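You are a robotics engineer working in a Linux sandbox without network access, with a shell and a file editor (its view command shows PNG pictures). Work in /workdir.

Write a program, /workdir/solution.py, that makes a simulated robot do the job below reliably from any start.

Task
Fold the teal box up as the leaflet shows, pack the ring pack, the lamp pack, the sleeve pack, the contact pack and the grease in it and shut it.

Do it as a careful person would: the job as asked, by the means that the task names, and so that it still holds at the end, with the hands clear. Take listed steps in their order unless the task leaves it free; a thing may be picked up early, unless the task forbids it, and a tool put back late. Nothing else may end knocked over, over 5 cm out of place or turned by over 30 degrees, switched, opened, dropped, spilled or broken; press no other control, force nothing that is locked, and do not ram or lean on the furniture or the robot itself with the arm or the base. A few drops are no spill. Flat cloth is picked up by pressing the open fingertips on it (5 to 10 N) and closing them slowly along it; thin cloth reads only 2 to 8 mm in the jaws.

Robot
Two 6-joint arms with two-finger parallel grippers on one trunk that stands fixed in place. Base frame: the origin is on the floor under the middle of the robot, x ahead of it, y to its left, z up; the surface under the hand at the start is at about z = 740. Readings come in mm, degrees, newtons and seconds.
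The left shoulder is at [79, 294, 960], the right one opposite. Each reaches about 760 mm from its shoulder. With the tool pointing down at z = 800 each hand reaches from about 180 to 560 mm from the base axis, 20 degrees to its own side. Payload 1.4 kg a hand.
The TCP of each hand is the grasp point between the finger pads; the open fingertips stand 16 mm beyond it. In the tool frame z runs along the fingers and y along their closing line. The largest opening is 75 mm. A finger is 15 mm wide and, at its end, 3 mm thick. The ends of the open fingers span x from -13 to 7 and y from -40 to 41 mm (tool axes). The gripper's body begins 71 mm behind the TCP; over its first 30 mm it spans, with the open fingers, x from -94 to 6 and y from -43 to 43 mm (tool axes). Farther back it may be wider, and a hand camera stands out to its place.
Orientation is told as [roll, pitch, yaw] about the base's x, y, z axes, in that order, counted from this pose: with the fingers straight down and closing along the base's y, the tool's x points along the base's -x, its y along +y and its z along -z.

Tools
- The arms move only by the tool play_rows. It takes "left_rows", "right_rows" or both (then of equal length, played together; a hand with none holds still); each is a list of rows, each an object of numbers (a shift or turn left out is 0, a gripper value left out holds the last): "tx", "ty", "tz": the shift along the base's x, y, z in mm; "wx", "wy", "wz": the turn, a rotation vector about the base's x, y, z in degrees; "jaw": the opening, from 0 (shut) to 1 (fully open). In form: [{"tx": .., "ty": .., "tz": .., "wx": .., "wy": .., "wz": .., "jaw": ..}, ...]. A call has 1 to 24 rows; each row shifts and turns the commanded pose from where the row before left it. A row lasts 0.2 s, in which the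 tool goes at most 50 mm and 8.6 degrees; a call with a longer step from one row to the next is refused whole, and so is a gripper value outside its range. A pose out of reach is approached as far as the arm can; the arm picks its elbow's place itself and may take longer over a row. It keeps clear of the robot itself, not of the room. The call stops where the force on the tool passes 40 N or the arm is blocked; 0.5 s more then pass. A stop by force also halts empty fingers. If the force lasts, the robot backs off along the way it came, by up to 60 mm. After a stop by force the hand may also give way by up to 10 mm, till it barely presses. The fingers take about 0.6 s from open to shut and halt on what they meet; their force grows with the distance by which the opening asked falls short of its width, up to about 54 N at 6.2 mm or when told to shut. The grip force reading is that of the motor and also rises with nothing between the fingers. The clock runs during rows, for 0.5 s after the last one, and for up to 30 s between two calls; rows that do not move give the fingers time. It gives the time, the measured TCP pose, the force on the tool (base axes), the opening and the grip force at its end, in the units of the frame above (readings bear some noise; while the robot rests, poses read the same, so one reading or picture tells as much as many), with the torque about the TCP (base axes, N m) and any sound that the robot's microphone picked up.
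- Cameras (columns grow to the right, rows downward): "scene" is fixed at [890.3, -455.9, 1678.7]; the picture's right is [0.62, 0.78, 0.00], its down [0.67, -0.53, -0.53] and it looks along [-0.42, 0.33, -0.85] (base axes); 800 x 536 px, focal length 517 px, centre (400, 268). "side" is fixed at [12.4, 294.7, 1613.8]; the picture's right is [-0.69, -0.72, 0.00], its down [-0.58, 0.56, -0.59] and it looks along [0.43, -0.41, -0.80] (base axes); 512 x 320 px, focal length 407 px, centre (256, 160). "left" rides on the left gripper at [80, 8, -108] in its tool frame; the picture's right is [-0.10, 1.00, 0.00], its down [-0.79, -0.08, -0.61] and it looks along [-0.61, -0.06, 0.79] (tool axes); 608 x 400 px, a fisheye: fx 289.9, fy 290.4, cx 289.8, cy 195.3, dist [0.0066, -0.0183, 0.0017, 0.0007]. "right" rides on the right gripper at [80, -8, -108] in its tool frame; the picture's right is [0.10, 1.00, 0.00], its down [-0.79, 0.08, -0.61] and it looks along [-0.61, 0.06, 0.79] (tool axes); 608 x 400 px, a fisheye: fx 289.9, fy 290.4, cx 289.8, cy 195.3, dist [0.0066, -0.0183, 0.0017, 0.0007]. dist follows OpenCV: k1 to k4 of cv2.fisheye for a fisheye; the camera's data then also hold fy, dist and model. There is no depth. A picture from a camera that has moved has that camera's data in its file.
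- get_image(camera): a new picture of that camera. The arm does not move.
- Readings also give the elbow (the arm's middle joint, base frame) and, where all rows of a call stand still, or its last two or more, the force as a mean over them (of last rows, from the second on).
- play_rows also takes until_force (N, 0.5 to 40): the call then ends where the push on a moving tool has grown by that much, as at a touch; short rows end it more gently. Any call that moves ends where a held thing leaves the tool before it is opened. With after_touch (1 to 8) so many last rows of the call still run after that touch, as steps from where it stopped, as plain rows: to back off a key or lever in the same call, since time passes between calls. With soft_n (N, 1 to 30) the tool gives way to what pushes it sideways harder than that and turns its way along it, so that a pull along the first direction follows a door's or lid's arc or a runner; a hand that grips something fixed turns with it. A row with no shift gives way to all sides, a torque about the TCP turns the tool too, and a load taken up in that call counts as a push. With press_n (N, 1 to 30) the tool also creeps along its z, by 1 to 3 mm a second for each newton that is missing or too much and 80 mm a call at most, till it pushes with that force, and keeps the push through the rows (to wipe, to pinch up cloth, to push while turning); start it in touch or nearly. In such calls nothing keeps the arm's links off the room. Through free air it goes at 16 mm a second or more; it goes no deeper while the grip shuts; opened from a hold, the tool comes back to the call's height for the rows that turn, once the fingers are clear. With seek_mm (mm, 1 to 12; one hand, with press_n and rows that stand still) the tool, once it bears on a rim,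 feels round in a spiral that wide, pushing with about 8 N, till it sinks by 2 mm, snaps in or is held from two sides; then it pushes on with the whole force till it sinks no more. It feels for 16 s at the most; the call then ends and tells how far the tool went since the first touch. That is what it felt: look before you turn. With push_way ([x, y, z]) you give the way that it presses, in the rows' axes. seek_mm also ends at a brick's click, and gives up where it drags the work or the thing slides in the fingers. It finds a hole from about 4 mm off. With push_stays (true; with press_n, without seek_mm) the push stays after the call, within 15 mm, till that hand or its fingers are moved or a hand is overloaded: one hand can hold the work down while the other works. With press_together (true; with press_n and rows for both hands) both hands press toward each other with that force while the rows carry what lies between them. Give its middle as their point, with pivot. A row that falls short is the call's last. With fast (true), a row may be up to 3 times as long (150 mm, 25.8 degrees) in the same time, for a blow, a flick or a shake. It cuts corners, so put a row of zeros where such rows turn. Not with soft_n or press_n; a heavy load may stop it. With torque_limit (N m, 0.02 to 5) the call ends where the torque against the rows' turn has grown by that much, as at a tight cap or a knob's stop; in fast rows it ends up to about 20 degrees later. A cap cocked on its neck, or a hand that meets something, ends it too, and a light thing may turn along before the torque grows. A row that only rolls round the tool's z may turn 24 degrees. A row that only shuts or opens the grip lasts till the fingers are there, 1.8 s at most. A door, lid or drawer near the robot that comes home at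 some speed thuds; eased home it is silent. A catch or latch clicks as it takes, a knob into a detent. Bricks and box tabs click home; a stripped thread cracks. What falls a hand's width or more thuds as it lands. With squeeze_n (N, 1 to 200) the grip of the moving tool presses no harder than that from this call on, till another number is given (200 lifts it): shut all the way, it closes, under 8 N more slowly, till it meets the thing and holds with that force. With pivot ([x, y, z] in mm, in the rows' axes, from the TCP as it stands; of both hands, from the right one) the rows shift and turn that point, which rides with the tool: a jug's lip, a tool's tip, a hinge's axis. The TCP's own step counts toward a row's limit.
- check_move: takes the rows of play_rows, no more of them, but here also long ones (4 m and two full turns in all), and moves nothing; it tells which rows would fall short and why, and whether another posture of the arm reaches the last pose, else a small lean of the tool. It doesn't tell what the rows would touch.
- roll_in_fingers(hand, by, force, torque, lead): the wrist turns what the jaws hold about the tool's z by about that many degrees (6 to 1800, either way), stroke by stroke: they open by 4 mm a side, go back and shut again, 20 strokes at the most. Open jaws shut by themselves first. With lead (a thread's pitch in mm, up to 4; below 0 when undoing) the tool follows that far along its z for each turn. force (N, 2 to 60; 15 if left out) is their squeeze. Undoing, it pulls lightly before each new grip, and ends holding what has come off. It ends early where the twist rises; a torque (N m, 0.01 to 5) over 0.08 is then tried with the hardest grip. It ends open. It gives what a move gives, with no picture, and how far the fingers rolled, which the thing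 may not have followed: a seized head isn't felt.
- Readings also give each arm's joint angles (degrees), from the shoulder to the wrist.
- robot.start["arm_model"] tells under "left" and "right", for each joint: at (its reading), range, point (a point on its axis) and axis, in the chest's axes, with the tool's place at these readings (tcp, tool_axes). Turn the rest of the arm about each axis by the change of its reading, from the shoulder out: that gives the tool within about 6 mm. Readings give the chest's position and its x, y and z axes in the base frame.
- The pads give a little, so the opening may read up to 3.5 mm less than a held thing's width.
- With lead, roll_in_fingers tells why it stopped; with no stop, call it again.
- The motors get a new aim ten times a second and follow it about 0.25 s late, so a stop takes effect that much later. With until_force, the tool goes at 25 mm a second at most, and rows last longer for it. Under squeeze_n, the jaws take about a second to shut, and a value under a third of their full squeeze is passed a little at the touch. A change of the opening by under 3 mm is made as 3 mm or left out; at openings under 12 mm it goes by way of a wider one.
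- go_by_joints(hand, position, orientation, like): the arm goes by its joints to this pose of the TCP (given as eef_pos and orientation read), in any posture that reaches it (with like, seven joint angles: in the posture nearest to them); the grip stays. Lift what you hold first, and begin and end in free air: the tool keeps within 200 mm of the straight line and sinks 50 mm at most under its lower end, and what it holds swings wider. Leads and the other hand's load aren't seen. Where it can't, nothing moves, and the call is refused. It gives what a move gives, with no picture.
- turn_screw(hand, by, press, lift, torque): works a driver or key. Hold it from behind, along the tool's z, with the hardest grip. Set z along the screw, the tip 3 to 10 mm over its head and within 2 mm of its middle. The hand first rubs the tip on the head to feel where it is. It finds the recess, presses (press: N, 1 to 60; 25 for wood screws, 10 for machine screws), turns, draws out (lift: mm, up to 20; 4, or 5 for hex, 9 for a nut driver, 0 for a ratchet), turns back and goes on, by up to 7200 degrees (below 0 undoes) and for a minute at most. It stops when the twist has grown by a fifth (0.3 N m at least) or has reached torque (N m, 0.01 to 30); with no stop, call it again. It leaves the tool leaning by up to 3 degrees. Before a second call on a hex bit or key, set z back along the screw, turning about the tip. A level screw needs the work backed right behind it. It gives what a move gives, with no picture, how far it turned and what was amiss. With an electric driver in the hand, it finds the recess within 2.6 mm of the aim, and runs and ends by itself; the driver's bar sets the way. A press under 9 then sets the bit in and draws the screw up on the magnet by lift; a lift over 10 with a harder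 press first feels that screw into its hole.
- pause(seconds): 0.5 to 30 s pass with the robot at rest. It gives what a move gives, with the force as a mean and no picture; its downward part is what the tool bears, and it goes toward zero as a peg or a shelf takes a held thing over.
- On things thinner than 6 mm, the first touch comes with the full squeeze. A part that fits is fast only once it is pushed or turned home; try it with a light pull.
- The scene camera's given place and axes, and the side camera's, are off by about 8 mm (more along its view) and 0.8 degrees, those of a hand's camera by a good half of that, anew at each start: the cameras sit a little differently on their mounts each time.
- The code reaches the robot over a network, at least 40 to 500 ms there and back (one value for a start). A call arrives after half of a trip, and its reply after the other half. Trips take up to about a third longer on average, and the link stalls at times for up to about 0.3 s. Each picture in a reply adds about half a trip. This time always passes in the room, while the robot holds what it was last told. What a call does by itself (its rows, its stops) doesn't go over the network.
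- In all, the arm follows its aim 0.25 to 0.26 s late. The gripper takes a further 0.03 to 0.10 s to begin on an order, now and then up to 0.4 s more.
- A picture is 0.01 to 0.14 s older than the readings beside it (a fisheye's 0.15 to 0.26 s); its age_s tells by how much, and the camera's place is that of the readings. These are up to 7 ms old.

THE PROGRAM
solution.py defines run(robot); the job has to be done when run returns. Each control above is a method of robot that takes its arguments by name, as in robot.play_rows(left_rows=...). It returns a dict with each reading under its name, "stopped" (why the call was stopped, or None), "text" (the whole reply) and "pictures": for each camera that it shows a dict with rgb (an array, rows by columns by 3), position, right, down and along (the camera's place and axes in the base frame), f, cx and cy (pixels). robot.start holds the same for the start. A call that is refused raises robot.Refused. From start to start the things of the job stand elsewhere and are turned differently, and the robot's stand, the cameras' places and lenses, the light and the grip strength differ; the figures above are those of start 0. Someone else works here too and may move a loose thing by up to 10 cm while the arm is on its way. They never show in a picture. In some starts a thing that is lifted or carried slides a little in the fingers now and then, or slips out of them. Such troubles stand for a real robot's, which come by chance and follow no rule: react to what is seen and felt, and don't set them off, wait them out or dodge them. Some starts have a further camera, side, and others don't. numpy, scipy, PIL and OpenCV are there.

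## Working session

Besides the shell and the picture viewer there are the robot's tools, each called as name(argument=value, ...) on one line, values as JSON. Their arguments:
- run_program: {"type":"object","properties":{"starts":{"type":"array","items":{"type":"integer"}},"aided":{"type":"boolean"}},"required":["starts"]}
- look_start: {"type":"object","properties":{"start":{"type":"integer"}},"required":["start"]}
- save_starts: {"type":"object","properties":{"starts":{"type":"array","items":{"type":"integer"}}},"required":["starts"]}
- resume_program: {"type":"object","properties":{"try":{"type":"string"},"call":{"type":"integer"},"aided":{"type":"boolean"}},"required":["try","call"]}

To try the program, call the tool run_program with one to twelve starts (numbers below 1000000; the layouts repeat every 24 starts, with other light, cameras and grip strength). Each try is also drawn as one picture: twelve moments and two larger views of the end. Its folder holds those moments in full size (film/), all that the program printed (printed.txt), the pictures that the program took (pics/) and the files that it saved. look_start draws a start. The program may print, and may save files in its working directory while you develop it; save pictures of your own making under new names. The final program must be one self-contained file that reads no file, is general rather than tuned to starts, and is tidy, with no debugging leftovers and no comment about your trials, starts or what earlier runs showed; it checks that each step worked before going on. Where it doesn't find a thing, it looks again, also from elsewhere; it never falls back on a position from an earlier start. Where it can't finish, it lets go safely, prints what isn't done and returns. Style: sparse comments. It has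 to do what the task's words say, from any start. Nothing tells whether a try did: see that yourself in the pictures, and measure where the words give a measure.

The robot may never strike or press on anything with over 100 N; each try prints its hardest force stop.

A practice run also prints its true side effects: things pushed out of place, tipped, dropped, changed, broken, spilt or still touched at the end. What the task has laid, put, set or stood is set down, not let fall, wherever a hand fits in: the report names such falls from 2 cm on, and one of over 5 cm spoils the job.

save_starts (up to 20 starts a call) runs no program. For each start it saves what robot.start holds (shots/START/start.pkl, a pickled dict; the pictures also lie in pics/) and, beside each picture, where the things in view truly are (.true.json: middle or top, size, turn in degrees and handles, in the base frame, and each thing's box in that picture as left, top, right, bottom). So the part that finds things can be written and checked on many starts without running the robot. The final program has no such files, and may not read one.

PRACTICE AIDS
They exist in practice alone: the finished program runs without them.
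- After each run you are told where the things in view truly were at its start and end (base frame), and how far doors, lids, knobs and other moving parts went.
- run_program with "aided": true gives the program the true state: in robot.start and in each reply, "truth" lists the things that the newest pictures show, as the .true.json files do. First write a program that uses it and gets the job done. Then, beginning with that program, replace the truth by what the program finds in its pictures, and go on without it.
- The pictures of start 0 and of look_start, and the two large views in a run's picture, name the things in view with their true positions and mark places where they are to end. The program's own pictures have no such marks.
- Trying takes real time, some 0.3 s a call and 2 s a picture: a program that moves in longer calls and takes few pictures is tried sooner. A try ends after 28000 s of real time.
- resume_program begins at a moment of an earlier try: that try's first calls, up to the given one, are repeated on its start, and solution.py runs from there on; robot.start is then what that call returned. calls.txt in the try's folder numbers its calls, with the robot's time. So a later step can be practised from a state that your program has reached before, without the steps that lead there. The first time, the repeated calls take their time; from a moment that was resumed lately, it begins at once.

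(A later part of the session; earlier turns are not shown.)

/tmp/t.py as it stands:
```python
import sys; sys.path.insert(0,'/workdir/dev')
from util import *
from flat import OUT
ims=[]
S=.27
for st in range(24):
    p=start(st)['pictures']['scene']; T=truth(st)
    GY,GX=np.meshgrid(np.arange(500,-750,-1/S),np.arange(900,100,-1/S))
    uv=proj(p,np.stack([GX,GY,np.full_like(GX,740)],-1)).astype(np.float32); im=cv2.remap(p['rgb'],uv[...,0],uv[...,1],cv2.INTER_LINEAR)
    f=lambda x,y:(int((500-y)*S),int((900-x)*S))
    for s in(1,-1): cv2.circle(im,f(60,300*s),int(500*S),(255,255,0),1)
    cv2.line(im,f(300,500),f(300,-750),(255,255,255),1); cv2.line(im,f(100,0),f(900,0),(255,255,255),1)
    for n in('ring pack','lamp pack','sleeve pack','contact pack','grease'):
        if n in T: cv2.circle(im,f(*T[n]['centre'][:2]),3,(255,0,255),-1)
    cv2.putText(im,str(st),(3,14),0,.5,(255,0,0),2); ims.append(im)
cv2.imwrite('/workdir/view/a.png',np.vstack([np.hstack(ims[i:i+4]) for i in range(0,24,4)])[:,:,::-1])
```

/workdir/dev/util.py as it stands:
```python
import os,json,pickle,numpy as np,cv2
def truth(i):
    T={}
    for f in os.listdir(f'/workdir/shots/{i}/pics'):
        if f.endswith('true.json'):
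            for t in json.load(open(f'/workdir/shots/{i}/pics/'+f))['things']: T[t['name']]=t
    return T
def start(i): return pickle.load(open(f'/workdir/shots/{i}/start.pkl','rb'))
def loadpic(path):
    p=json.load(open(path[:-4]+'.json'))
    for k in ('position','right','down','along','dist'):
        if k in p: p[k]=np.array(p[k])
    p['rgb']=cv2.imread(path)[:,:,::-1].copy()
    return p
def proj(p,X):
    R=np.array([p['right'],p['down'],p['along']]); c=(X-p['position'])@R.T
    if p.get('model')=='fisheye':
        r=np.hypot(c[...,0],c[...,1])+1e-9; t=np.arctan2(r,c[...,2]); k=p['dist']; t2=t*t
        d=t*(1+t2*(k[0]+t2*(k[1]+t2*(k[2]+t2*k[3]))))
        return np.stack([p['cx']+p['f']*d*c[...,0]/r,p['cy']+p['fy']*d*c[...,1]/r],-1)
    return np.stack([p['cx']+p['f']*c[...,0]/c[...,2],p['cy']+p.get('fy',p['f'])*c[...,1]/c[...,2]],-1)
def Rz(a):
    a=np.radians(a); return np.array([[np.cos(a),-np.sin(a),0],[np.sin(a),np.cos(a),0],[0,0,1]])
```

```bash
cd /workdir; ls; ls src dev; wc -l src/*.py dev/*.py
```

```text
dev
geo.py
pics
runs
shots
solution.py
src
start0
view
dev:
__pycache__
aik.py
brief.py
build.py
cache
cal.pkl
cal.py
cal2.py
cal3.py
cal4.py
calib.py
clash.py
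e1.py
exp.py
flat.py
geom.py
kin.py
mont.py
reach.py
rect.npy
rect.py
rig.py
rig2.py
scan.py
stiff.py
stub.py
t.py
top.py
util.py

src:
a_core.py
f_fold.py
  247 src/a_core.py
  146 src/f_fold.py
   23 dev/aik.py
   12 dev/brief.py
   42 dev/build.py
   36 dev/cal.py
   56 dev/cal2.py
   60 dev/cal3.py
   29 dev/cal4.py
   41 dev/calib.py
   43 dev/clash.py
   27 dev/e1.py
   97 dev/exp.py
   63 dev/flat.py
   87 dev/geom.py
   33 dev/kin.py
   15 dev/mont.py
   16 dev/reach.py
   26 dev/rect.py
   75 dev/rig.py
   51 dev/rig2.py
   20 dev/scan.py
   10 dev/stiff.py
   14 dev/stub.py
    8 dev/t.py
   14 dev/top.py
   23 dev/util.py
 1314 total
```

```bash
cd /workdir; cat src/a_core.py
```

```text
import cv2
import numpy as np
from scipy import ndimage
from scipy.optimize import least_squares
from scipy.spatial.transform import Rotation

TABLE = 740.0
X, Y, Z = np.eye(3)
HANDS = ("left", "right")


class Trouble(Exception):
    """A step did not work."""


# ---------------------------------------------------------------- geometry

def vec(*a):
    return np.array(a, float)


def unit(v):
    return v / (np.linalg.norm(v) + 1e-12)


def turn(axis, deg):
    x, y, z = axis
    K = np.array([[0, -z, y], [z, 0, -x], [-y, x, 0]])
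    a = np.radians(deg)
    return np.eye(3) + np.sin(a) * K + (1 - np.cos(a)) * K @ K


def rotvec(v):
    return turn(unit(v), np.linalg.norm(v))


def logrot(R):
    return Rotation.from_matrix(R).as_rotvec(degrees=True)


def heading(deg):
    return turn(Z, deg) @ X


def bearing(v):
    return np.degrees(np.arctan2(v[1], v[0]))


def wrap(deg):
    return (deg + 180) % 360 - 180


def tool(body, tilt=0, toward=0):
    """Fingers down, the gripper's body toward one bearing, the tips tilted toward another."""
    return turn(heading(toward - 90), tilt) @ turn(Z, body) @ np.diag([-1.0, 1, -1])


# ---------------------------------------------------------------- arms

TIP = vec(0, 0, 16)
STIFFNESS = vec(80, 80, 80, 10, 10, 10)   # N m / rad
BENDING = vec(0, .07, .08, .4, .45, 0)    # degrees / N m that the readings miss
MOST_GIVE = 100.0                         # mm; much more counts as a blocked arm
REST = vec(0, 0, 90, 0, 90, 0)


class Arm:
    """Kinematics of one arm. errors: joint offsets, shift, camera shift, camera turn."""

    def __init__(self, name):
        self.name = name
        self.sign = s = 1 if name == "right" else -1
        self.base = vec(60, -300 * s, 960)
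        self.points = self.base + [[0, 0, 0], [20, 0, 0], [20, 0, 264], [265, 0, 324], [339, 0, 324], [339, 0, 324]]
        self.axes = np.array([Z * s, Y, Y, Y, -Z * s, X * s])
        self.errors = np.zeros(15)
        self.views = []
        self.q = self.aim = None

    def chain(self, q):
        R, t, P, A = np.eye(3), np.zeros(3), [], []
        for point, axis, angle in zip(self.points, self.axes, q - REST):
            P.append(R @ point + t)
            A.append(R @ axis)
            R = R @ turn(axis, angle)
            t = P[-1] - R @ point
        return R @ (self.base + [505.3, 0, 280]) + t, R @ turn(Y, 90), np.array(P), np.array(A)

    def fk(self, q):
        return self.chain(q)[:2]

    def ik(self, p, R):
        """Joint angles, and the room that is left to the nearest limit."""
        x, _, z = R.T
        wrist = p - 166.3 * z - 44 * x
        out = heading(bearing(wrist - self.base))
        pitch = np.arctan2(-z[2], z @ out)
        up = out * np.sin(pitch) + Z * np.cos(pitch)
        J = wrist - self.base - 74 * (out * np.cos(pitch) - Z * np.sin(pitch)) - 20 * out
        span = np.linalg.norm(J)
        a, b, d = 264, 252.2, min(span, 515)
        q2 = 90 - np.degrees(np.arctan2(J[2], J @ out) + np.arccos((a * a + d * d - b * b) / (2 * a * d)))
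        q3 = 193.76 - np.degrees(np.arccos((a * a + b * b - d * d) / (2 * a * b)))
        q4 = np.degrees(pitch) - q2 - q3 + 90
        side = self.sign * np.degrees(np.arcsin(z @ np.cross(Z, out)))
        q6 = self.sign * np.degrees(np.arctan2(x @ np.cross(up, z), -x @ up))
        room = min((510 - span) / 2, 88 - abs(q4), 75 - abs(side), 118 - abs(q6), 150 - q3,
                   (p[0] + R[0] @ [80, 0, -108] - 190) / 3, (p[0] + R[0] @ [-94, 0, -90] - 165) / 3,
                   (wrist[0] - 180) / 3)
        return vec(self.sign * bearing(out), q2, q3, q4, 90 - side, q6), room

    def sag(self, q):
        p, R, P, A = self.chain(q)
        loads = ((P[1:3].mean(0), 1.2, 1), (P[2:4].mean(0), 1.0, 2), (P[4], .5, 3), (p + R @ [-44, 0, -110], 1.0, 5))
        torque = sum(np.cross(at - P, -9.81e-3 * kg * Z) * (np.arange(6) <= last)[:, None] for at, kg, last in loads)
        return BENDING * (torque * A).sum(1)

    def shift(self, errors):
        q = vec(0, 20, 90, 70, 90, 0)
        return errors[6:9] + self.fk(q)[0] - self.fk(q + np.r_[0, 0, 0, errors[3:6]])[0]

    def true_pose(self, q):
        p, R = self.fk(q + self.errors[:6] + self.sag(q))
        return p + self.shift(self.errors), R

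    def command(self, point, R, at=TIP, force=None):
        """Joint aim that puts the tool's point `at` on `point` while it pushes with `force`."""
        q = self.ik(point - R @ at - self.shift(self.errors), R)[0] - self.errors[:6]
        q = q - self.sag(q)
        if force is not None:
            p, R, P, A = self.chain(q)
            give = np.degrees(np.cross(A, p + R @ at - P) @ force / 1000 / STIFFNESS)
            q = q + give * min(1, MOST_GIVE / (np.linalg.norm(self.fk(q + give)[0] - p) + 1e-9))
        return q


class Way:
    """A waypoint: where the tool's point `at` goes, its axes, the opening in mm and the push."""

    def __init__(self, point=None, R=None, jaw=None, force=None, at=None):
        self.point, self.R, self.jaw, self.force, self.at = point, R, jaw, force, at


class Motion:
    """Moves the hands along waypoints that are given in a frame on the table."""

    def __init__(self, robot):
        self.robot = robot
        self.arms = {h: Arm(h) for h in HANDS}
        self.origin, self.axes = vec(0, 0, TABLE), np.eye(3)
        self.read = {}
        self.take(robot.start)
        self.want = {}
        for h in HANDS:
            self.resync(h)

    def take(self, reply):
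        self.read.update(reply)
        for h, arm in self.arms.items():
            if h + "_eef_pos" in reply:
                R = Rotation.from_euler("xyz", reply[h + "_orientation"], degrees=True).as_matrix() @ tool(0)
                arm.q = arm.ik(vec(*reply[h + "_eef_pos"]), R)[0]
        return reply

    def call(self, name, **args):
        return self.take(getattr(self.robot, name)(**args))

    def resync(self, h):
        arm = self.arms[h]
        arm.aim = arm.fk(arm.q)
        p, R = arm.true_pose(arm.q)
        self.want[h] = Way(p + R @ TIP, R, at=TIP)

    def world(self, p):
        return self.origin + self.axes @ p

    def local(self, p):
        return (p - self.origin) @ self.axes

    def tip(self, h, at=TIP):
        p, R = self.arms[h].true_pose(self.arms[h].q)
        return self.local(p + R @ at)

    def room(self, h, point, R, at=TIP):
        R = self.axes @ R
        return self.arms[h].ik(self.world(point) - R @ at, R)[1]

    def resolve(self, h, way):
        """Fills what the waypoint leaves out from the one before, and gives the joint aim."""
        last = self.want[h]
        at = last.at if way.at is None else way.at
        point = last.point + last.R @ (at - last.at) if way.point is None else self.world(way.point)
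        R = last.R if way.R is None else self.axes @ way.R
        force = None if way.force is None else self.axes @ way.force
        self.want[h] = Way(point, R, way.jaw, force, at)
        return self.arms[h].command(point, R, at, force)

    def move(self, step=45, **hands):
        """Straight lines, at most `step` mm a row."""
        paths = {}
        for h in HANDS:
            p, R = self.arms[h].aim
            for way in hands.pop(h, ()):
                p1, R1 = self.arms[h].fk(self.resolve(h, way))
                w = logrot(R1 @ R.T)
                n = int(max(np.linalg.norm(p1 - p) / step, np.linalg.norm(w) / 8)) + 1
                paths.setdefault(h, []).extend(
                    (p + (p1 - p) * k / n, rotvec(w * k / n) @ R, way.jaw) for k in range(1, n + 1))
                p, R = p1, R1
        return self.play(paths, **hands)

    def fly(self, **hands):
        """Through free air, by the joints."""
        paths = {}
        for h, ways in hands.items():
            arm = self.arms[h]
            q = arm.ik(*arm.aim)[0]
            for way in ways:
                q1 = self.resolve(h, way)
                for n in range(1, 80):
                    poses = [arm.fk(q + (q1 - q) * k / n) for k in range(n + 1)]
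                    if all(np.linalg.norm(a[0] - b[0]) < 48 and np.trace(a[1] @ b[1].T) > 2.9785
                           for a, b in zip(poses, poses[1:])):
                        break
                paths.setdefault(h, []).extend((*pose, way.jaw) for pose in poses[1:])
                q = q1
        return self.play(paths)

    def play(self, paths, **options):
        for first in range(0, max(map(len, paths.values())), 24):
            parts = {h: path[first:first + 24] for h, path in paths.items() if len(path) > first}
            args = {}
            for h, part in parts.items():
                arm, rows = self.arms[h], []
                for p, R, jaw in part:
                    step = np.r_[p - arm.aim[0], logrot(R @ arm.aim[1].T)]
                    rows.append(dict(zip(("tx", "ty", "tz", "wx", "wy", "wz"), np.round(step, 4).tolist())))
                    if jaw is not None:
                        rows[-1]["jaw"] = float(np.clip(jaw / 75, 0, 1))
                    arm.aim = p, R
                args[h + "_rows"] = rows + [{"tx": 0.0}] * (max(map(len, parts.values())) - len(rows))
            reply = self.call("play_rows", **args, **options)
            if reply["stopped"] or "out of reach" in reply["text"]:
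                for h in parts:
                    self.resync(h)
                return False
        return True
```

```bash
cd /workdir; cat src/f_fold.py; cat dev/stub.py; cat dev/build.py
```

```text
# ---------------------------------------------------------------- folding

HULL = np.array([(x, y, -71) for x in (-94, 6) for y in (-43, 43)] + [(102, y, z) for y in (-26, 26) for z in (-90, -130)])
SIDES = {1: "right side", -1: "left side"}


def finger(side, jaw):
    return TIP + Y * side * jaw / 2


def landing(p, R=None):
    return [Way(p + Z * 14, R), Way(p + Z * 7), Way(p + Z), Way(p - Z * 4)]


def astride(out, body, roll, pitch):
    """Jaws closing along bearing `out`; roll lifts the outer finger, pitch leans along the crease."""
    return turn(heading(out - 90), roll) @ tool(out + body, pitch, out + 90)


class Folder(Motion):
    def go(self, **args):
        if not self.move(**args):
            raise Trouble("a move was stopped")

    def radial(self, h, p):
        d = (self.world(p) - self.arms[h].base) @ self.axes
        return bearing(d), np.hypot(d[0], d[1])

    def lean(self, h, p, body=0):
        a, r = self.radial(h, p)
        return tool(a + body, np.clip((r - 350) / 6.5, -8, 42), a)

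    def ease(self, h, way):
        """Room of a waypoint to the joints' limits and to the table."""
        arm, R, p = self.arms[h], self.axes @ way.R, self.world(way.point)
        aim = arm.fk(arm.command(p, R, way.at, None if way.force is None else self.axes @ way.force))
        tcp = p - R @ way.at
        return min(arm.ik(*aim)[1], arm.ik(tcp, R)[1] - 3, (HULL @ R[2]).min() + tcp[2] - TABLE - 12)

    def park(self, *hands):
        self.fly(**{h: [Way(self.local(vec(330, -330 * self.arms[h].sign, 920)),
                            self.axes.T @ tool(20 * self.arms[h].sign), at=TIP)] for h in hands})

    def offset(self, goal, yaw):
        return self.local(vec(*goal, TABLE)), wrap(yaw - bearing(self.axes[:, 0]))

    def drag(self, points, shift, spin, press=9, gain=1.25):
        """Slides the flat blank under the fingertips."""
        n = int(np.linalg.norm(shift) / 20 + abs(spin) / 5) + 2
        self.fly(**{h: [Way(p + Z * 50, self.lean(h, p), 0, at=TIP)] for h, p in points.items()})
        ways = {}
        for h, p in points.items():
            P = [turn(Z, spin * gain * k / n) @ p + shift * gain * k / n for k in range(n + 1)]
            ways[h] = landing(p) + [Way(p, force=-Z * press)]
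            ways[h] += [Way(b, self.lean(h, b), force=unit(b - a) * (.4 * press + 1.5) - Z * press) for a, b in zip(P, P[1:])]
            ways[h] += [Way(force=-Z * press), Way(), Way(P[-1] + Z * 25), Way(P[-1] + Z * 70)]
        self.go(**ways)

    def plan_crease(self, h, hinges, out, first, most):
        """The place along the crease, the hand's turn and its lean that leave the arm most room."""
        best = (-np.inf,)
        for hinge in hinges:
            for body in (90, -90):
                def room(pitch, *stages):
                    return min(15, *(self.ease(h, Way(hinge - heading(out) * gap, astride(out, body, roll, pitch), None,
                                                      -Z * press, finger(np.sign(body), jaw)))
                                     for roll, gap, jaw, press in stages)) - .4 * abs(pitch)
                low = max((room(p, (first, 12, 75, 0), (15, 25, 70, 18)), p) for p in range(-24, 25, 4))
                high = max((min(room(p, (top, 20, 55, 11), (top, 0, 3, 3)), 0) - .1 * abs(p - low[1]) + (top - 58) * .6, p, top)
                           for p in range(-16, 17, 4) for top in (most, most - 8, most - 16))
                best = max(best, (low[0] + high[0], tuple(hinge), body, low[1], high[1], high[2]))
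        return best

    def crease(self, h, hinges, out, length, overhang=False, most=58):
        """One pass of folding a flap with one hand. True once the flap has been laid right over.

        One fingertip holds the panel down while the other takes the edge up. A flap that
        already stands steep enough is closed on instead, and turned by its faces."""
        first = -15 if overhang else -8
        _, hinge, body, low, high, top = self.plan_crease(h, hinges, out, first, most)
        u, side = heading(out), np.sign(body)

        def R(roll):
            return astride(out, body, roll, np.interp(roll, (15, top), (low, high)))

        def way(roll, span, jaw, press):
            return Way(pin, R(roll), jaw, -(Z + u * self.push) * press, finger(side, span))

        p = hinge + u * (length + 9) - Z * (9 if overhang else 1.5)
        self.fly(**{h: [Way(p + Z * 85, R(first), 75, at=finger(-side, 75))]})
        down = [Way(p + Z * 14), Way(p)] if overhang else landing(p)
        self.go(**{h: down + [Way(p - u * k, force=-Z * 3 * (not overhang) - u * 2) for k in (0, 6, 12, 17)]})
        pin = self.tip(h, finger(side, 75)) * [1, 1, 0] + Z * 3
        start = first if overhang else -4
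        self.go(**{h: [way(start, 75, 75, 6), way(start, 75, 75, self.N)]}, step=25)
        self.go(**{h: [way(start, 72, 0, self.N)] * 5}, squeeze_n=self.S)
        span = self.read[h + "_opening"]
        if span > 45:
            rolls = np.linspace(start, top, self.rows)[1:]
            self.move(**{h: [way(a, np.interp(a, (start, top), (span, span - 14)), 0, np.interp(a, (15, top), (self.N, 11)))
                             for a in rolls]})
            self.go(**{h: [way(top, w, 75, 3) for w in np.linspace(self.read[h + "_opening"], 75, 4)[1:]]
                       + [Way(pin + Z * 25), Way(pin + Z * 70, R(20))]})
            return False
        pin = self.tip(h) * [1, 1, 0] + Z * 3
        self.go(**{h: [way(0, 0, 0, 3)] * 5}, squeeze_n=30)
        pin = self.tip(h) * [1, 1, 0] + Z * 3
        self.go(**{h: [way(a, 0, 0, 4) for a in np.linspace(0, top + 4, 10)[1:]]})
        self.go(**{h: [way(a, 0, 0, 2) for a in np.linspace(top, 0, 9)] + [Way(pin, jaw=30), Way(), Way(pin + Z * 90)]})
        return True

    def carry(self, h, grips, goal, yaw):
        """Takes the box by a standing wall and slides it to a new place. grips: (point, bearing of the wall's normal)."""
        shift, spin = self.offset(goal, yaw)

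        def track(p, out, body, pitch, n):
            return [Way(turn(Z, spin * k) @ p + shift * k, astride(out + spin * k, body, 0, pitch), at=TIP)
                    for k in np.linspace(0, 1, n)]

        _, p, *posture = max((min(15, *(self.ease(h, w) for w in track(p, out, body, pitch, 3))) - .3 * abs(pitch), tuple(p), out, body, pitch)
                             for p, out in grips for body in (90, -90) for pitch in range(-24, 25, 6))
        ways = track(vec(*p), *posture, int(np.linalg.norm(shift) / 25 + abs(spin) / 5) + 3)
        self.fly(**{h: [Way(ways[0].point + Z * 70, ways[0].R, 50, at=TIP)]})
        self.go(**{h: ways[:1]})
        self.go(**{h: [Way(jaw=0)] * 5}, squeeze_n=40)
        self.go(**{h: ways + [Way(), Way(), Way(jaw=35), Way(), Way(), Way(ways[-1].point + Z * 80)]})

    def hold(self, h, p, R, press=20):
        self.fly(**{h: [Way(p + Z * 80, R, 0, at=TIP)]})
        self.go(**{h: landing(p) + [Way(p, force=-Z * press)]}, step=20)

    def stroke(self, hinge, out, length, start, end, body, pitch, preload=5.5):
        """Waypoints for the pad of one open finger that takes a flap's edge up and lays the flap over."""
        u, at = heading(out), finger(-np.sign(body), 75)
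        R = astride(out, body, -5, pitch)
        ways = []
        for a in np.arange(start, end + 1, 5.0):
            c, s = np.cos(np.radians(a)), np.sin(np.radians(a))
            if a <= 85:
                z = np.clip(length * (s - np.sin(np.radians(start))), 0, 29)
                p, force = u * (length * c + 1.5 * s) + Z * z, -u * preload + Z * np.interp(a, (0, 15, 45, 70), (0, 1.5, 1, 0))
            else:
                normal = Z * c - u * s
                p, force = (u * c + Z * s) * 28 - normal * 1.5, normal * 5
            ways.append(Way(hinge + p - Z * 1.5 * (a <= 85), R, 75, force, at))
        return ways
import sys; sys.path.insert(0,'/workdir/dev')
import build; exec(build.source('af'))
G=build.logged(Folder,globals())
def bring(g,goal,yaw):
    for i in range(3):
        g.true_frame(); d,a=g.offset(goal,yaw)
        if np.linalg.norm(d)<15 and abs(a)<4: break
        g.drag({'left':vec(70,-170,3),'right':vec(-50,130,3)},d,a)
    g.park('left')
def swing(g,*goals):
    for x,y,yaw in goals:
        g.true_frame(); a=bearing(g.axes[:,0])%360
        P=(vec(-20,-120,3),vec(30,130,3)) if a<185 else (vec(-70,-100,3),vec(60,130,3))
        g.drag(dict(zip(HANDS,P)),*g.offset((x,y),yaw))
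"""dev: exec the src parts into one namespace and add logging"""
import glob,os,re,sys,pickle,time
def source(parts=None):
    return '\n\n'.join(open(f).read() for f in sorted(glob.glob('/workdir/src/[a-z]_*.py')) if parts is None or os.path.basename(f)[0] in parts)
SHORT={'right front ear':'RFe','left front ear':'LFe','right back ear':'RBe','left back ear':'LBe','right side':'R','left side':'L','front wall':'F','wall top':'T','inner wall':'I','back wall':'B','lid':'Lid','right lid wing':'Rw','left lid wing':'Lw','lid flap':'Flap'}
def logged(Base,ns):
    import numpy as np
    np.set_printoptions(precision=1,suppress=True,linewidth=200)
    class G(Base):
        def __init__(s,robot):
            sys.stdout=open('out.txt','w',buffering=1); s.no=int(re.search(r'start(\d+)',os.getcwd()).group(1)); s.T={}; s.n=0; s.log=[]; s.pics=[]; s.seen=[]; s.tag=''; s.moved=[]
            if 'left_eef_pos' not in robot.start: robot.start=dict(robot.start,**robot.pause(seconds=.5)); s.n+=1
            super().__init__(robot)
        def cached_cal(s):
            f=f'/workdir/dev/cache/cal{s.no}.pkl'
            for h,x in pickle.load(open(f,'rb')).items(): s.arms[h].errors=x; s.resync(h)
        def take(s,r):
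            if 'truth' in r: s.seen=[t['name'] for t in r['truth']]
            for t in r.get('truth',[]): s.T[t['name']]=t
            s.log.append({k:v for k,v in r.items() if k!='pictures'})
            return super().take(r)
        def call(s,name,**a):
            r=super().call(name,**a); s.n+=1
            if name=='get_image':
                s.pics.append(dict(r['pictures'][a['camera']],cam=a['camera'],n=s.n,q={h:m.q for h,m in s.arms.items()},errors={h:m.errors for h,m in s.arms.items()},T=dict(s.T),seen=list(s.seen),tag=s.tag))
            ex=[l for l in r['text'].split('\n') if l and not re.match(r'(time|left_|right_|chest|left joints|right joints|stopped|taken)',l)]
            hs=[h for h in s.arms if h+'_rows' in a]
            fn=[f.function for f in __import__('inspect').stack()[1:6] if f.function not in('play','move','fly','call')][:1]
            o=f"#{s.n} {fn[0] if fn else ''} {s.tag} t={s.read['time']:.0f} {r.get('stopped') or ''} {ex or ''}" if name!='get_image' else f"#{s.n} pic {a['camera']}"
            for h in hs:
                w=s.want[h]; t=s.tip(h,w.at); o+=f" {h[0]}{t.round().astype(int)} e{(t-s.local(w.point)).round().astype(int)} F{(s.read[h+'_ft_force']@s.axes).round().astype(int)} o{s.read[h+'_opening']:.0f}/{s.read[h+'_finger_force']:.0f}"
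            b=s.T.get('teal box')
            if b: o+=f" | {b['centre'][0]:.0f},{b['centre'][1]:.0f},{b['yaw']%360:.0f}"+(f" t{b['tilt']} z{b['centre'][2]:.0f}" if b['tilt'] or b['centre'][2]>742 else '')+' '
            now={SHORT.get(n[9:],n[9:]):round(s.T[n]['now']) for n in sorted(s.seen) if 'now' in s.T[n]}
            old=s.__dict__.setdefault('old',{}); o+=' '.join(f"{k}={v}" for k,v in now.items() if v!=old.get(k,0)); old.update(now)
            print(re.sub(r' +',' ',o).replace('[ ','['),flush=True); s.tag=''
            return r
        def true_frame(s):
            b=s.T['teal box']; s.origin=ns['vec'](*b['centre'][:2],740); s.axes=ns['turn'](ns['Z'],b['yaw'])
        def now(s,name): return s.T.get('teal box '+name,{}).get('now',0)
        def save(s): pickle.dump((s.log,s.pics),open('log.pkl','wb'))
    return G
```

```bash
cd /workdir; cat dev/e1.py dev/t.py dev/geom.py dev/brief.py; cat solution.py
```

```text
def twist_ways(s,pivot,ramp,angles,jaw=None,back=0,y=-118,r=33,elev=None):
    T=turn(X,-ramp); O=vec(0,pivot,1.5); W=[]
    for a in angles:
        S=turn(Y,-s*a); R=T@S@np.array([-s*X,np.cross(Y,-s*X),Y]).T
        p=O+T@(vec(s*101.5,y-pivot,0)+S@vec(s*r,0,0))
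        if elev is not None: R=turn(X,ramp-elev)@R
        W.append(Way(p-R[:,2]*back,R,jaw,at=TIP))
    return W
def twist(g,s,pivot,ramp):
    g.go(left=twist_ways(s,pivot,ramp,range(0,166,15)),step=30); g.go(left=[Way()]*5)
    g.go(left=twist_ways(s,pivot,ramp,(140,115,88)))
    g.go(left=twist_ways(s,pivot,ramp,[88]*4,30)+twist_ways(s,pivot,ramp,[88],30,70))
def sides(g,ramp=35):
    p=vec(0,215,3); g.hold('right',p,g.lean('right',p),20)
    w=twist_ways(1,139,0,[0],40,45,elev=32)[0]; g.fly(left=[Way(w.point+Z*70,w.R,40,at=TIP)])
    g.go(left=[w]+twist_ways(1,139,0,[0],40,0,elev=32),step=20); g.go(left=[Way(jaw=0)]*5,squeeze_n=200)
    g.go(left=[twist_ways(1,139,a,[0],elev=max(a,32))[0] for a in range(5,ramp+1,5)],step=25)
    twist(g,1,139,ramp)
def fric(g):
    p=vec(0,215,3); g.hold('right',p,g.lean('right',p),22)
    body=max((90,-90),key=lambda b:g.ease('left',Way(vec(0,-199,0),astride(270,b,-15,8),at=finger(-np.sign(b),40))))
    R=astride(270,body,-15,8); at=finger(-np.sign(body),40); e=vec(0,-198.5,0); O=vec(0,139,0)
    g.fly(left=[Way(e-Y*9+Z*80,R,40,at=at)])
    g.go(left=landing(e-Y*9)+[Way(e-Y*9,force=-Z*7),Way(e,force=-Z*7+Y*8),Way(e,force=-Z*7+Y*8)],step=12)
    for a in (0,3,7,12,18,25,33,42):
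        T=turn(X,-a); g.tag=f'a={a}'; g.go(left=[Way(O+T@(e-O),force=T@Y*5+Z)],step=12)
    g.go(left=[Way(O+T@(e-O)-Y*30),Way(O+T@(e-O)-Y*80)])
import build,geom,time
exec(build.source('af')); exec(open('e1.py').read()); np.set_printoptions(precision=1,suppress=True)
G=geom.checked(Folder,True)
for e0 in (210,275):
    g=G(); g.park('left','right'); g.put(e0-.21*-170+115,-170,194); print('==',e0,g.origin); sides(g)
    w=twist_ways(-1,139,5,[0],40,45,elev=32)[0]; g.fly(left=[Way(w.point+Z*70,w.R,40,at=TIP)]); g.go(left=[w]+twist_ways(-1,139,5,[0],40,0,elev=32))
    g.go(left=[twist_ways(-1,139,a,[0],elev=max(a,32))[0] for a in range(5,36,5)],step=25); twist(g,-1,139,35)
g=G(); g.park('left','right'); g.put(425,-170,194); fric(g)
"""offline clearance check: fake robot + point models"""
import numpy as np, build
from scipy.spatial import cKDTree
ns={}; exec(build.source('a'),ns); Arm=ns['Arm']; turn=ns['turn']; X,Y,Z=np.eye(3); from flat import OUT
from scipy.spatial.transform import Rotation as Rot
def boxpts(lo,hi,d=10):
    g=np.stack(np.meshgrid(*[np.linspace(a,b,max(2,int((b-a)/d)+2)) for a,b in zip(lo,hi)]),-1).reshape(-1,3)
    return g[((g==lo)|(g==hi)).any(1)]
def cyl(a,b,r,d=12):
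    u=(b-a)/np.linalg.norm(b-a); v=np.cross(u,[.3,.5,.81]); v/=np.linalg.norm(v); w=np.cross(u,v); t=np.linspace(0,2*np.pi,int(6.3*r/d)+3)
    ring=np.outer(np.cos(t),v)+np.outer(np.sin(t),w)
    return np.concatenate([c+ring*r for c in np.linspace(a,b,int(np.linalg.norm(b-a)/d)+2)]+[c+ring*r/2 for c in (a,b)])
FIN=np.array([(x,0,z) for z in np.linspace(16,-71,16) for x in np.linspace(-6-(16-z)*.6,6,int(3+(16-z)/10))])
BODY=np.concatenate([boxpts((-94,-43,-101),(6,43,-71)),cyl(np.array([-44,0,-101.]),np.array([-44,0,-200.]),31),boxpts((60,-26,-130),(102,26,-90)),cyl(np.array([-15,0,-140.]),np.array([80,0,-112.]),8)])
def hand(arm,q,jaw,fingers=True,body=True):
    p,R,P,A=arm.chain(q); o=[]
    if fingers: o+=[(FIN+Y*s*(jaw/2+2))@R.T+p for s in(1,-1)]
    if body:
        w=A[4]*-arm.sign; o+=[BODY@R.T+p,cyl(P[4],P[4]+w*95,31),cyl(P[3]-A[3]*35,P[3]+A[3]*35,32),cyl(P[3],P[4]+w*60,25),cyl(P[3],P[2],28,20)]
    return np.concatenate(o)
PAN={ # parent, hinge point, outward, polygon
'base':(None,None,None,[(-100,-85),(100,-85),(100,85),(-100,85)]),
'F':('base',(0,-86.8),(0,-1),[(-102,-87),(102,-87),(102,-139),(-102,-139)]),'T':('F',(0,-139.7),(0,-1),[(-98,-140),(98,-140),(98,-146),(-98,-146)]),
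'I':('T',(0,-146.5),(0,-1),[(-98,-147),(98,-147),(96,-199),(-96,-199)]),'B':('base',(0,86.4),(0,1),[(-102,87),(102,87),(102,139),(-102,139)]),
'Lid':('B',(0,139.2),(0,1),[(-97,140),(97,140),(97,303),(-97,303)]),'Flap':('Lid',(0,303),(0,1),[(-92,303),(92,303),(81,350),(-81,350)])}
for n,s in(('R',1),('L',-1)):
    PAN[n]=('base',(101.5*s,0),(s,0),[(101.5*s,-84),(155*s,-84),(155*s,84),(101.5*s,84)])
    PAN[n+'w']=('Lid',(97.1*s,0),(s,0),[(97*s,146),(122*s,162),(143*s,198),(143*s,281),(97*s,297)])
    for e,t in(('Fe',-1),('Be',1)): PAN[n+e]=(n,(0,83*t),(0,t),[(105*s,83*t),(105*s,143.5*t),(143*s,143.5*t),(153.5*s,123*t),(153.5*s,83*t)])
def fill(poly):
    import cv2; P=np.array(poly,np.float32); g=np.stack(np.meshgrid(np.arange(P[:,0].min(),P[:,0].max(),6),np.arange(P[:,1].min(),P[:,1].max(),6)),-1).reshape(-1,2)
    g=[p for p in g if cv2.pointPolygonTest(P,tuple(map(float,p)),False)>0]+[p for a,b in zip(P,np.roll(P,1,0)) for p in np.linspace(a,b,int(np.linalg.norm(a-b)/4)+2)]
    return np.c_[np.array(g),np.full(len(g),1.5)]
PTS={n:fill(v[3]) for n,v in PAN.items()}
def panels(ang):
    out={}
    for n in PAN:
        P=PTS[n]; m=n
        while PAN[m][0]:
            par,h,u,_=PAN[m]; h=np.array([*h,1.5]); P=(P-h)@turn(np.cross([*u,0],Z),ang.get(m,0)).T+h; m=par
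        out[n]=P
    return out
class Fake:
    def __init__(s):
        s.arms={h:Arm(h) for h in('left','right')}; s.pose={'left':(np.array([330,200,980.]),ns['tool'](0)),'right':(np.array([320,-200,970.]),ns['tool'](0))}; s.jaw={h:75 for h in s.arms}; s.t=0; s.start=s.reply(); s.trace=[]
    def reply(s):
        r=dict(stopped=None,text='',time=s.t)
        for h,(p,R) in s.pose.items(): r.update({h+'_eef_pos':p,h+'_orientation':Rot.from_matrix(R@ns['tool'](0).T).as_euler('xyz',degrees=True),h+'_opening':s.jaw[h],h+'_finger_force':0,h+'_ft_force':np.zeros(3)})
        return r
    def pause(s,seconds): s.t+=seconds; s.trace=[]; return s.reply()
    def play_rows(s,**k):
        s.trace=[]; n=len(k.get('left_rows') or k.get('right_rows')); s.t+=n*.2+.9
        for i in range(n):
            for h in s.arms:
                if h+'_rows' in k:
                    r=k[h+'_rows'][i]; v=np.array([r.get(a,0) for a in('tx','ty','tz','wx','wy','wz')],float); p,R=s.pose[h]
                    assert np.linalg.norm(v[:3])<=50 and np.linalg.norm(v[3:])<=8.6,v
                    s.pose[h]=p+v[:3],ns['rotvec'](v[3:])@R; s.jaw[h]=r.get('jaw',s.jaw[h]/75)*75
            s.trace.append((dict(s.pose),dict(s.jaw)))
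        return s.reply()
def checked(Base,noff=False):
    """prints per call: ik room, hand-hand gap, gap of hand bodies / fingers to the raised panels"""
    class G(Base):
        ang={}; tag=''; quiet=False
        def __init__(s): super().__init__(Fake()); s.ang={}; s.worst=[999]*3
        def resolve(s,h,w):
            if noff: w=type(w)(w.point,w.R,w.jaw,None,w.at)
            return super().resolve(h,w)
        def call(s,name,**a):
            if name=='get_image': return {}
            r=super().call(name,**a); tr=s.robot.trace; hs=[h for h in s.arms if h+'_rows' in a]
            if not tr: return r
            room=gap=bb=999; who=''; P=panels(s.ang); names=[n for n in P if P[n][:,2].max()>8]
            for pose,jaw in tr[::-2]:
                ik={h:s.arms[h].ik(*pose[h]) for h in s.arms}; room=min([room]+[ik[h][1] for h in hs])
                C={h:hand(s.arms[h],ik[h][0],jaw[h]) for h in ik}; gap=min(gap,cKDTree(C['left']).query(C['right'],distance_upper_bound=150)[0].min())
                for h in hs:
                    B=s.local(hand(s.arms[h],ik[h][0],jaw[h],False)); t=cKDTree(B)
                    for n,d in [('table',B[:,2].min())]+[(n,t.query(P[n])[0].min()) for n in names]:
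                        if d<bb: bb,who=d,h[0]+n
            s.worst=[min(a,b) for a,b in zip(s.worst,(room,gap,bb))]
            fn=[f.function for f in __import__('inspect').stack()[1:6] if f.function not in('play','move','fly','call')][:1]
            if not s.quiet or room<8 or gap<25 or bb<15: print(f"{fn[0]} {s.tag} t={s.robot.t:.0f} room {room:.0f} gap {gap:.0f} body {bb:.0f} {who}")
            s.tag=''; return r
        def true_frame(s): pass
        def put(s,x,y,yaw): s.origin=np.array([x,y,740.]); s.axes=turn(Z,yaw)
    return G
import sys,re
for f in sys.argv[1:]:
    print(f[5:-8],end='')
    for l in open(f):
        if not l.startswith('#'): print('\n'+l.strip()[:200],end=''); continue
        if ' l[' in l and ' r[' in l: continue
        m=re.search(r' o(\d+/\d+)',l); a=re.findall(r' ([A-Z][A-Za-z]*=-?\d+)',l); F=re.search(r'F\[-?\d+ -?\d+ (-?\d+)\]',l); b=re.search(r'\| (\S+)',l)
        if 'stopped' in l or 'reach' in l or 'ended' in l: print(' !!',l[:170],end='')
        if re.match(r'#\d+ (crease|carry) ',l) and (' o75' in l or ' o50' in l): print('\n ',l.split()[0],l.split()[1][:2],b.group(1),end=':')
        elif m and F and (int(F.group(1))>6 or not m.group(1).startswith('75')): print(f" N{F.group(1)} {m.group(1)}",end='')
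        if a: print(' ',*a,end=',')
    print()
exec(open('/workdir/dev/stub.py').read()); exec(open('/workdir/dev/e1.py').read())
def run(robot):
    g=G(robot); g.cached_cal()
    try:
        swing(g,(430,-90,198),(400,-80,235),(400,-80,235)); g.park('left')
        {8:lambda:two(g,-5,8,pitch=4,body=-90),104:lambda:two(g,-15,7,pitch=4,body=-90)}[g.no]()
    except Trouble: pass
    finally: g.save()
```

```bash
cd /workdir/dev; python3 t.py; ls ../view | tail -30; ls ../runs | tail -8
```

```text
park  t=2 room 15 gap 999 body 270 ltable
== 210 [ 360.7 -170.   740. ]
hold  t=3 room 29 gap 999 body 175 rtable
go  t=6 room 43 gap 999 body 94 rtable
sides  t=10 room -28 gap 999 body 101 ltable
go  t=13 room -28 gap 999 body 15 ltable
go  t=15 room -25 gap 999 body 15 ltable
go  t=17 room -25 gap 999 body 37 ltable
go  t=22 room -21 gap 999 body 155 ltable
go  t=24 room -5 gap 999 body 177 ltable
go  t=28 room -4 gap 999 body 155 ltable
go  t=30 room 4 gap 999 body 158 ltable
<module>  t=33 room 10 gap 999 body 134 ltable
go  t=34 room 29 gap 999 body 40 ltable
go  t=37 room 31 gap 999 body 40 ltable
go  t=42 room 23 gap 999 body 157 ltable
go  t=44 room 23 gap 999 body 178 ltable
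go  t=47 room 35 gap 999 body 157 ltable
go  t=50 room 40 gap 999 body 161 ltable
park  t=2 room 15 gap 999 body 270 ltable
== 275 [ 425.7 -170.   740. ]
hold  t=3 room 33 gap 999 body 170 rtable
go  t=6 room 50 gap 999 body 90 rtable
sides  t=10 room -7 gap 999 body 103 ltable
go  t=13 room -8 gap 999 body 15 ltable
go  t=15 room -3 gap 999 body 15 ltable
go  t=17 room -3 gap 999 body 38 ltable
go  t=22 room 1 gap 999 body 156 ltable
go  t=24 room 17 gap 999 body 178 ltable
go  t=28 room 18 gap 999 body 155 ltable
go  t=30 room 26 gap 999 body 158 ltable
<module>  t=33 room 27 gap 999 body 136 ltable
go  t=34 room 27 gap 999 body 42 ltable
go  t=37 room 20 gap 999 body 42 ltable
go  t=42 room 14 gap 999 body 159 ltable
go  t=44 room 18 gap 999 body 179 ltable
go  t=47 room 27 gap 999 body 158 ltable
go  t=50 room 27 gap 999 body 162 ltable
park  t=2 room 15 gap 999 body 270 ltable
hold  t=3 room 33 gap 999 body 171 rtable
go  t=6 room 50 gap 999 body 91 rtable
fric  t=8 room 26 gap 999 body 152 ltable
go  t=12 room 41 gap 999 body 71 ltable
go a=0 t=13 room 42 gap 999 body 72 ltable
go a=3 t=14 room 42 gap 999 body 89 ltable
go a=7 t=15 room 42 gap 999 body 113 ltable
go a=12 t=17 room 37 gap 999 body 123 ltable
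go a=18 t=18 room 30 gap 999 body 154 ltable
go a=25 t=20 room 19 gap 999 body 196 ltable
go a=33 t=22 room 3 gap 999 body 236 ltable
go a=42 t=23 room -5 gap 999 body 266 ltable
go  t=24 room 4 gap 999 body 298 ltable
a.png
b.png
m0.png
m1.png
030_start56
030_start80
031_start104
031_start56
031_start8
031_start80
032_start104
032_start8
```

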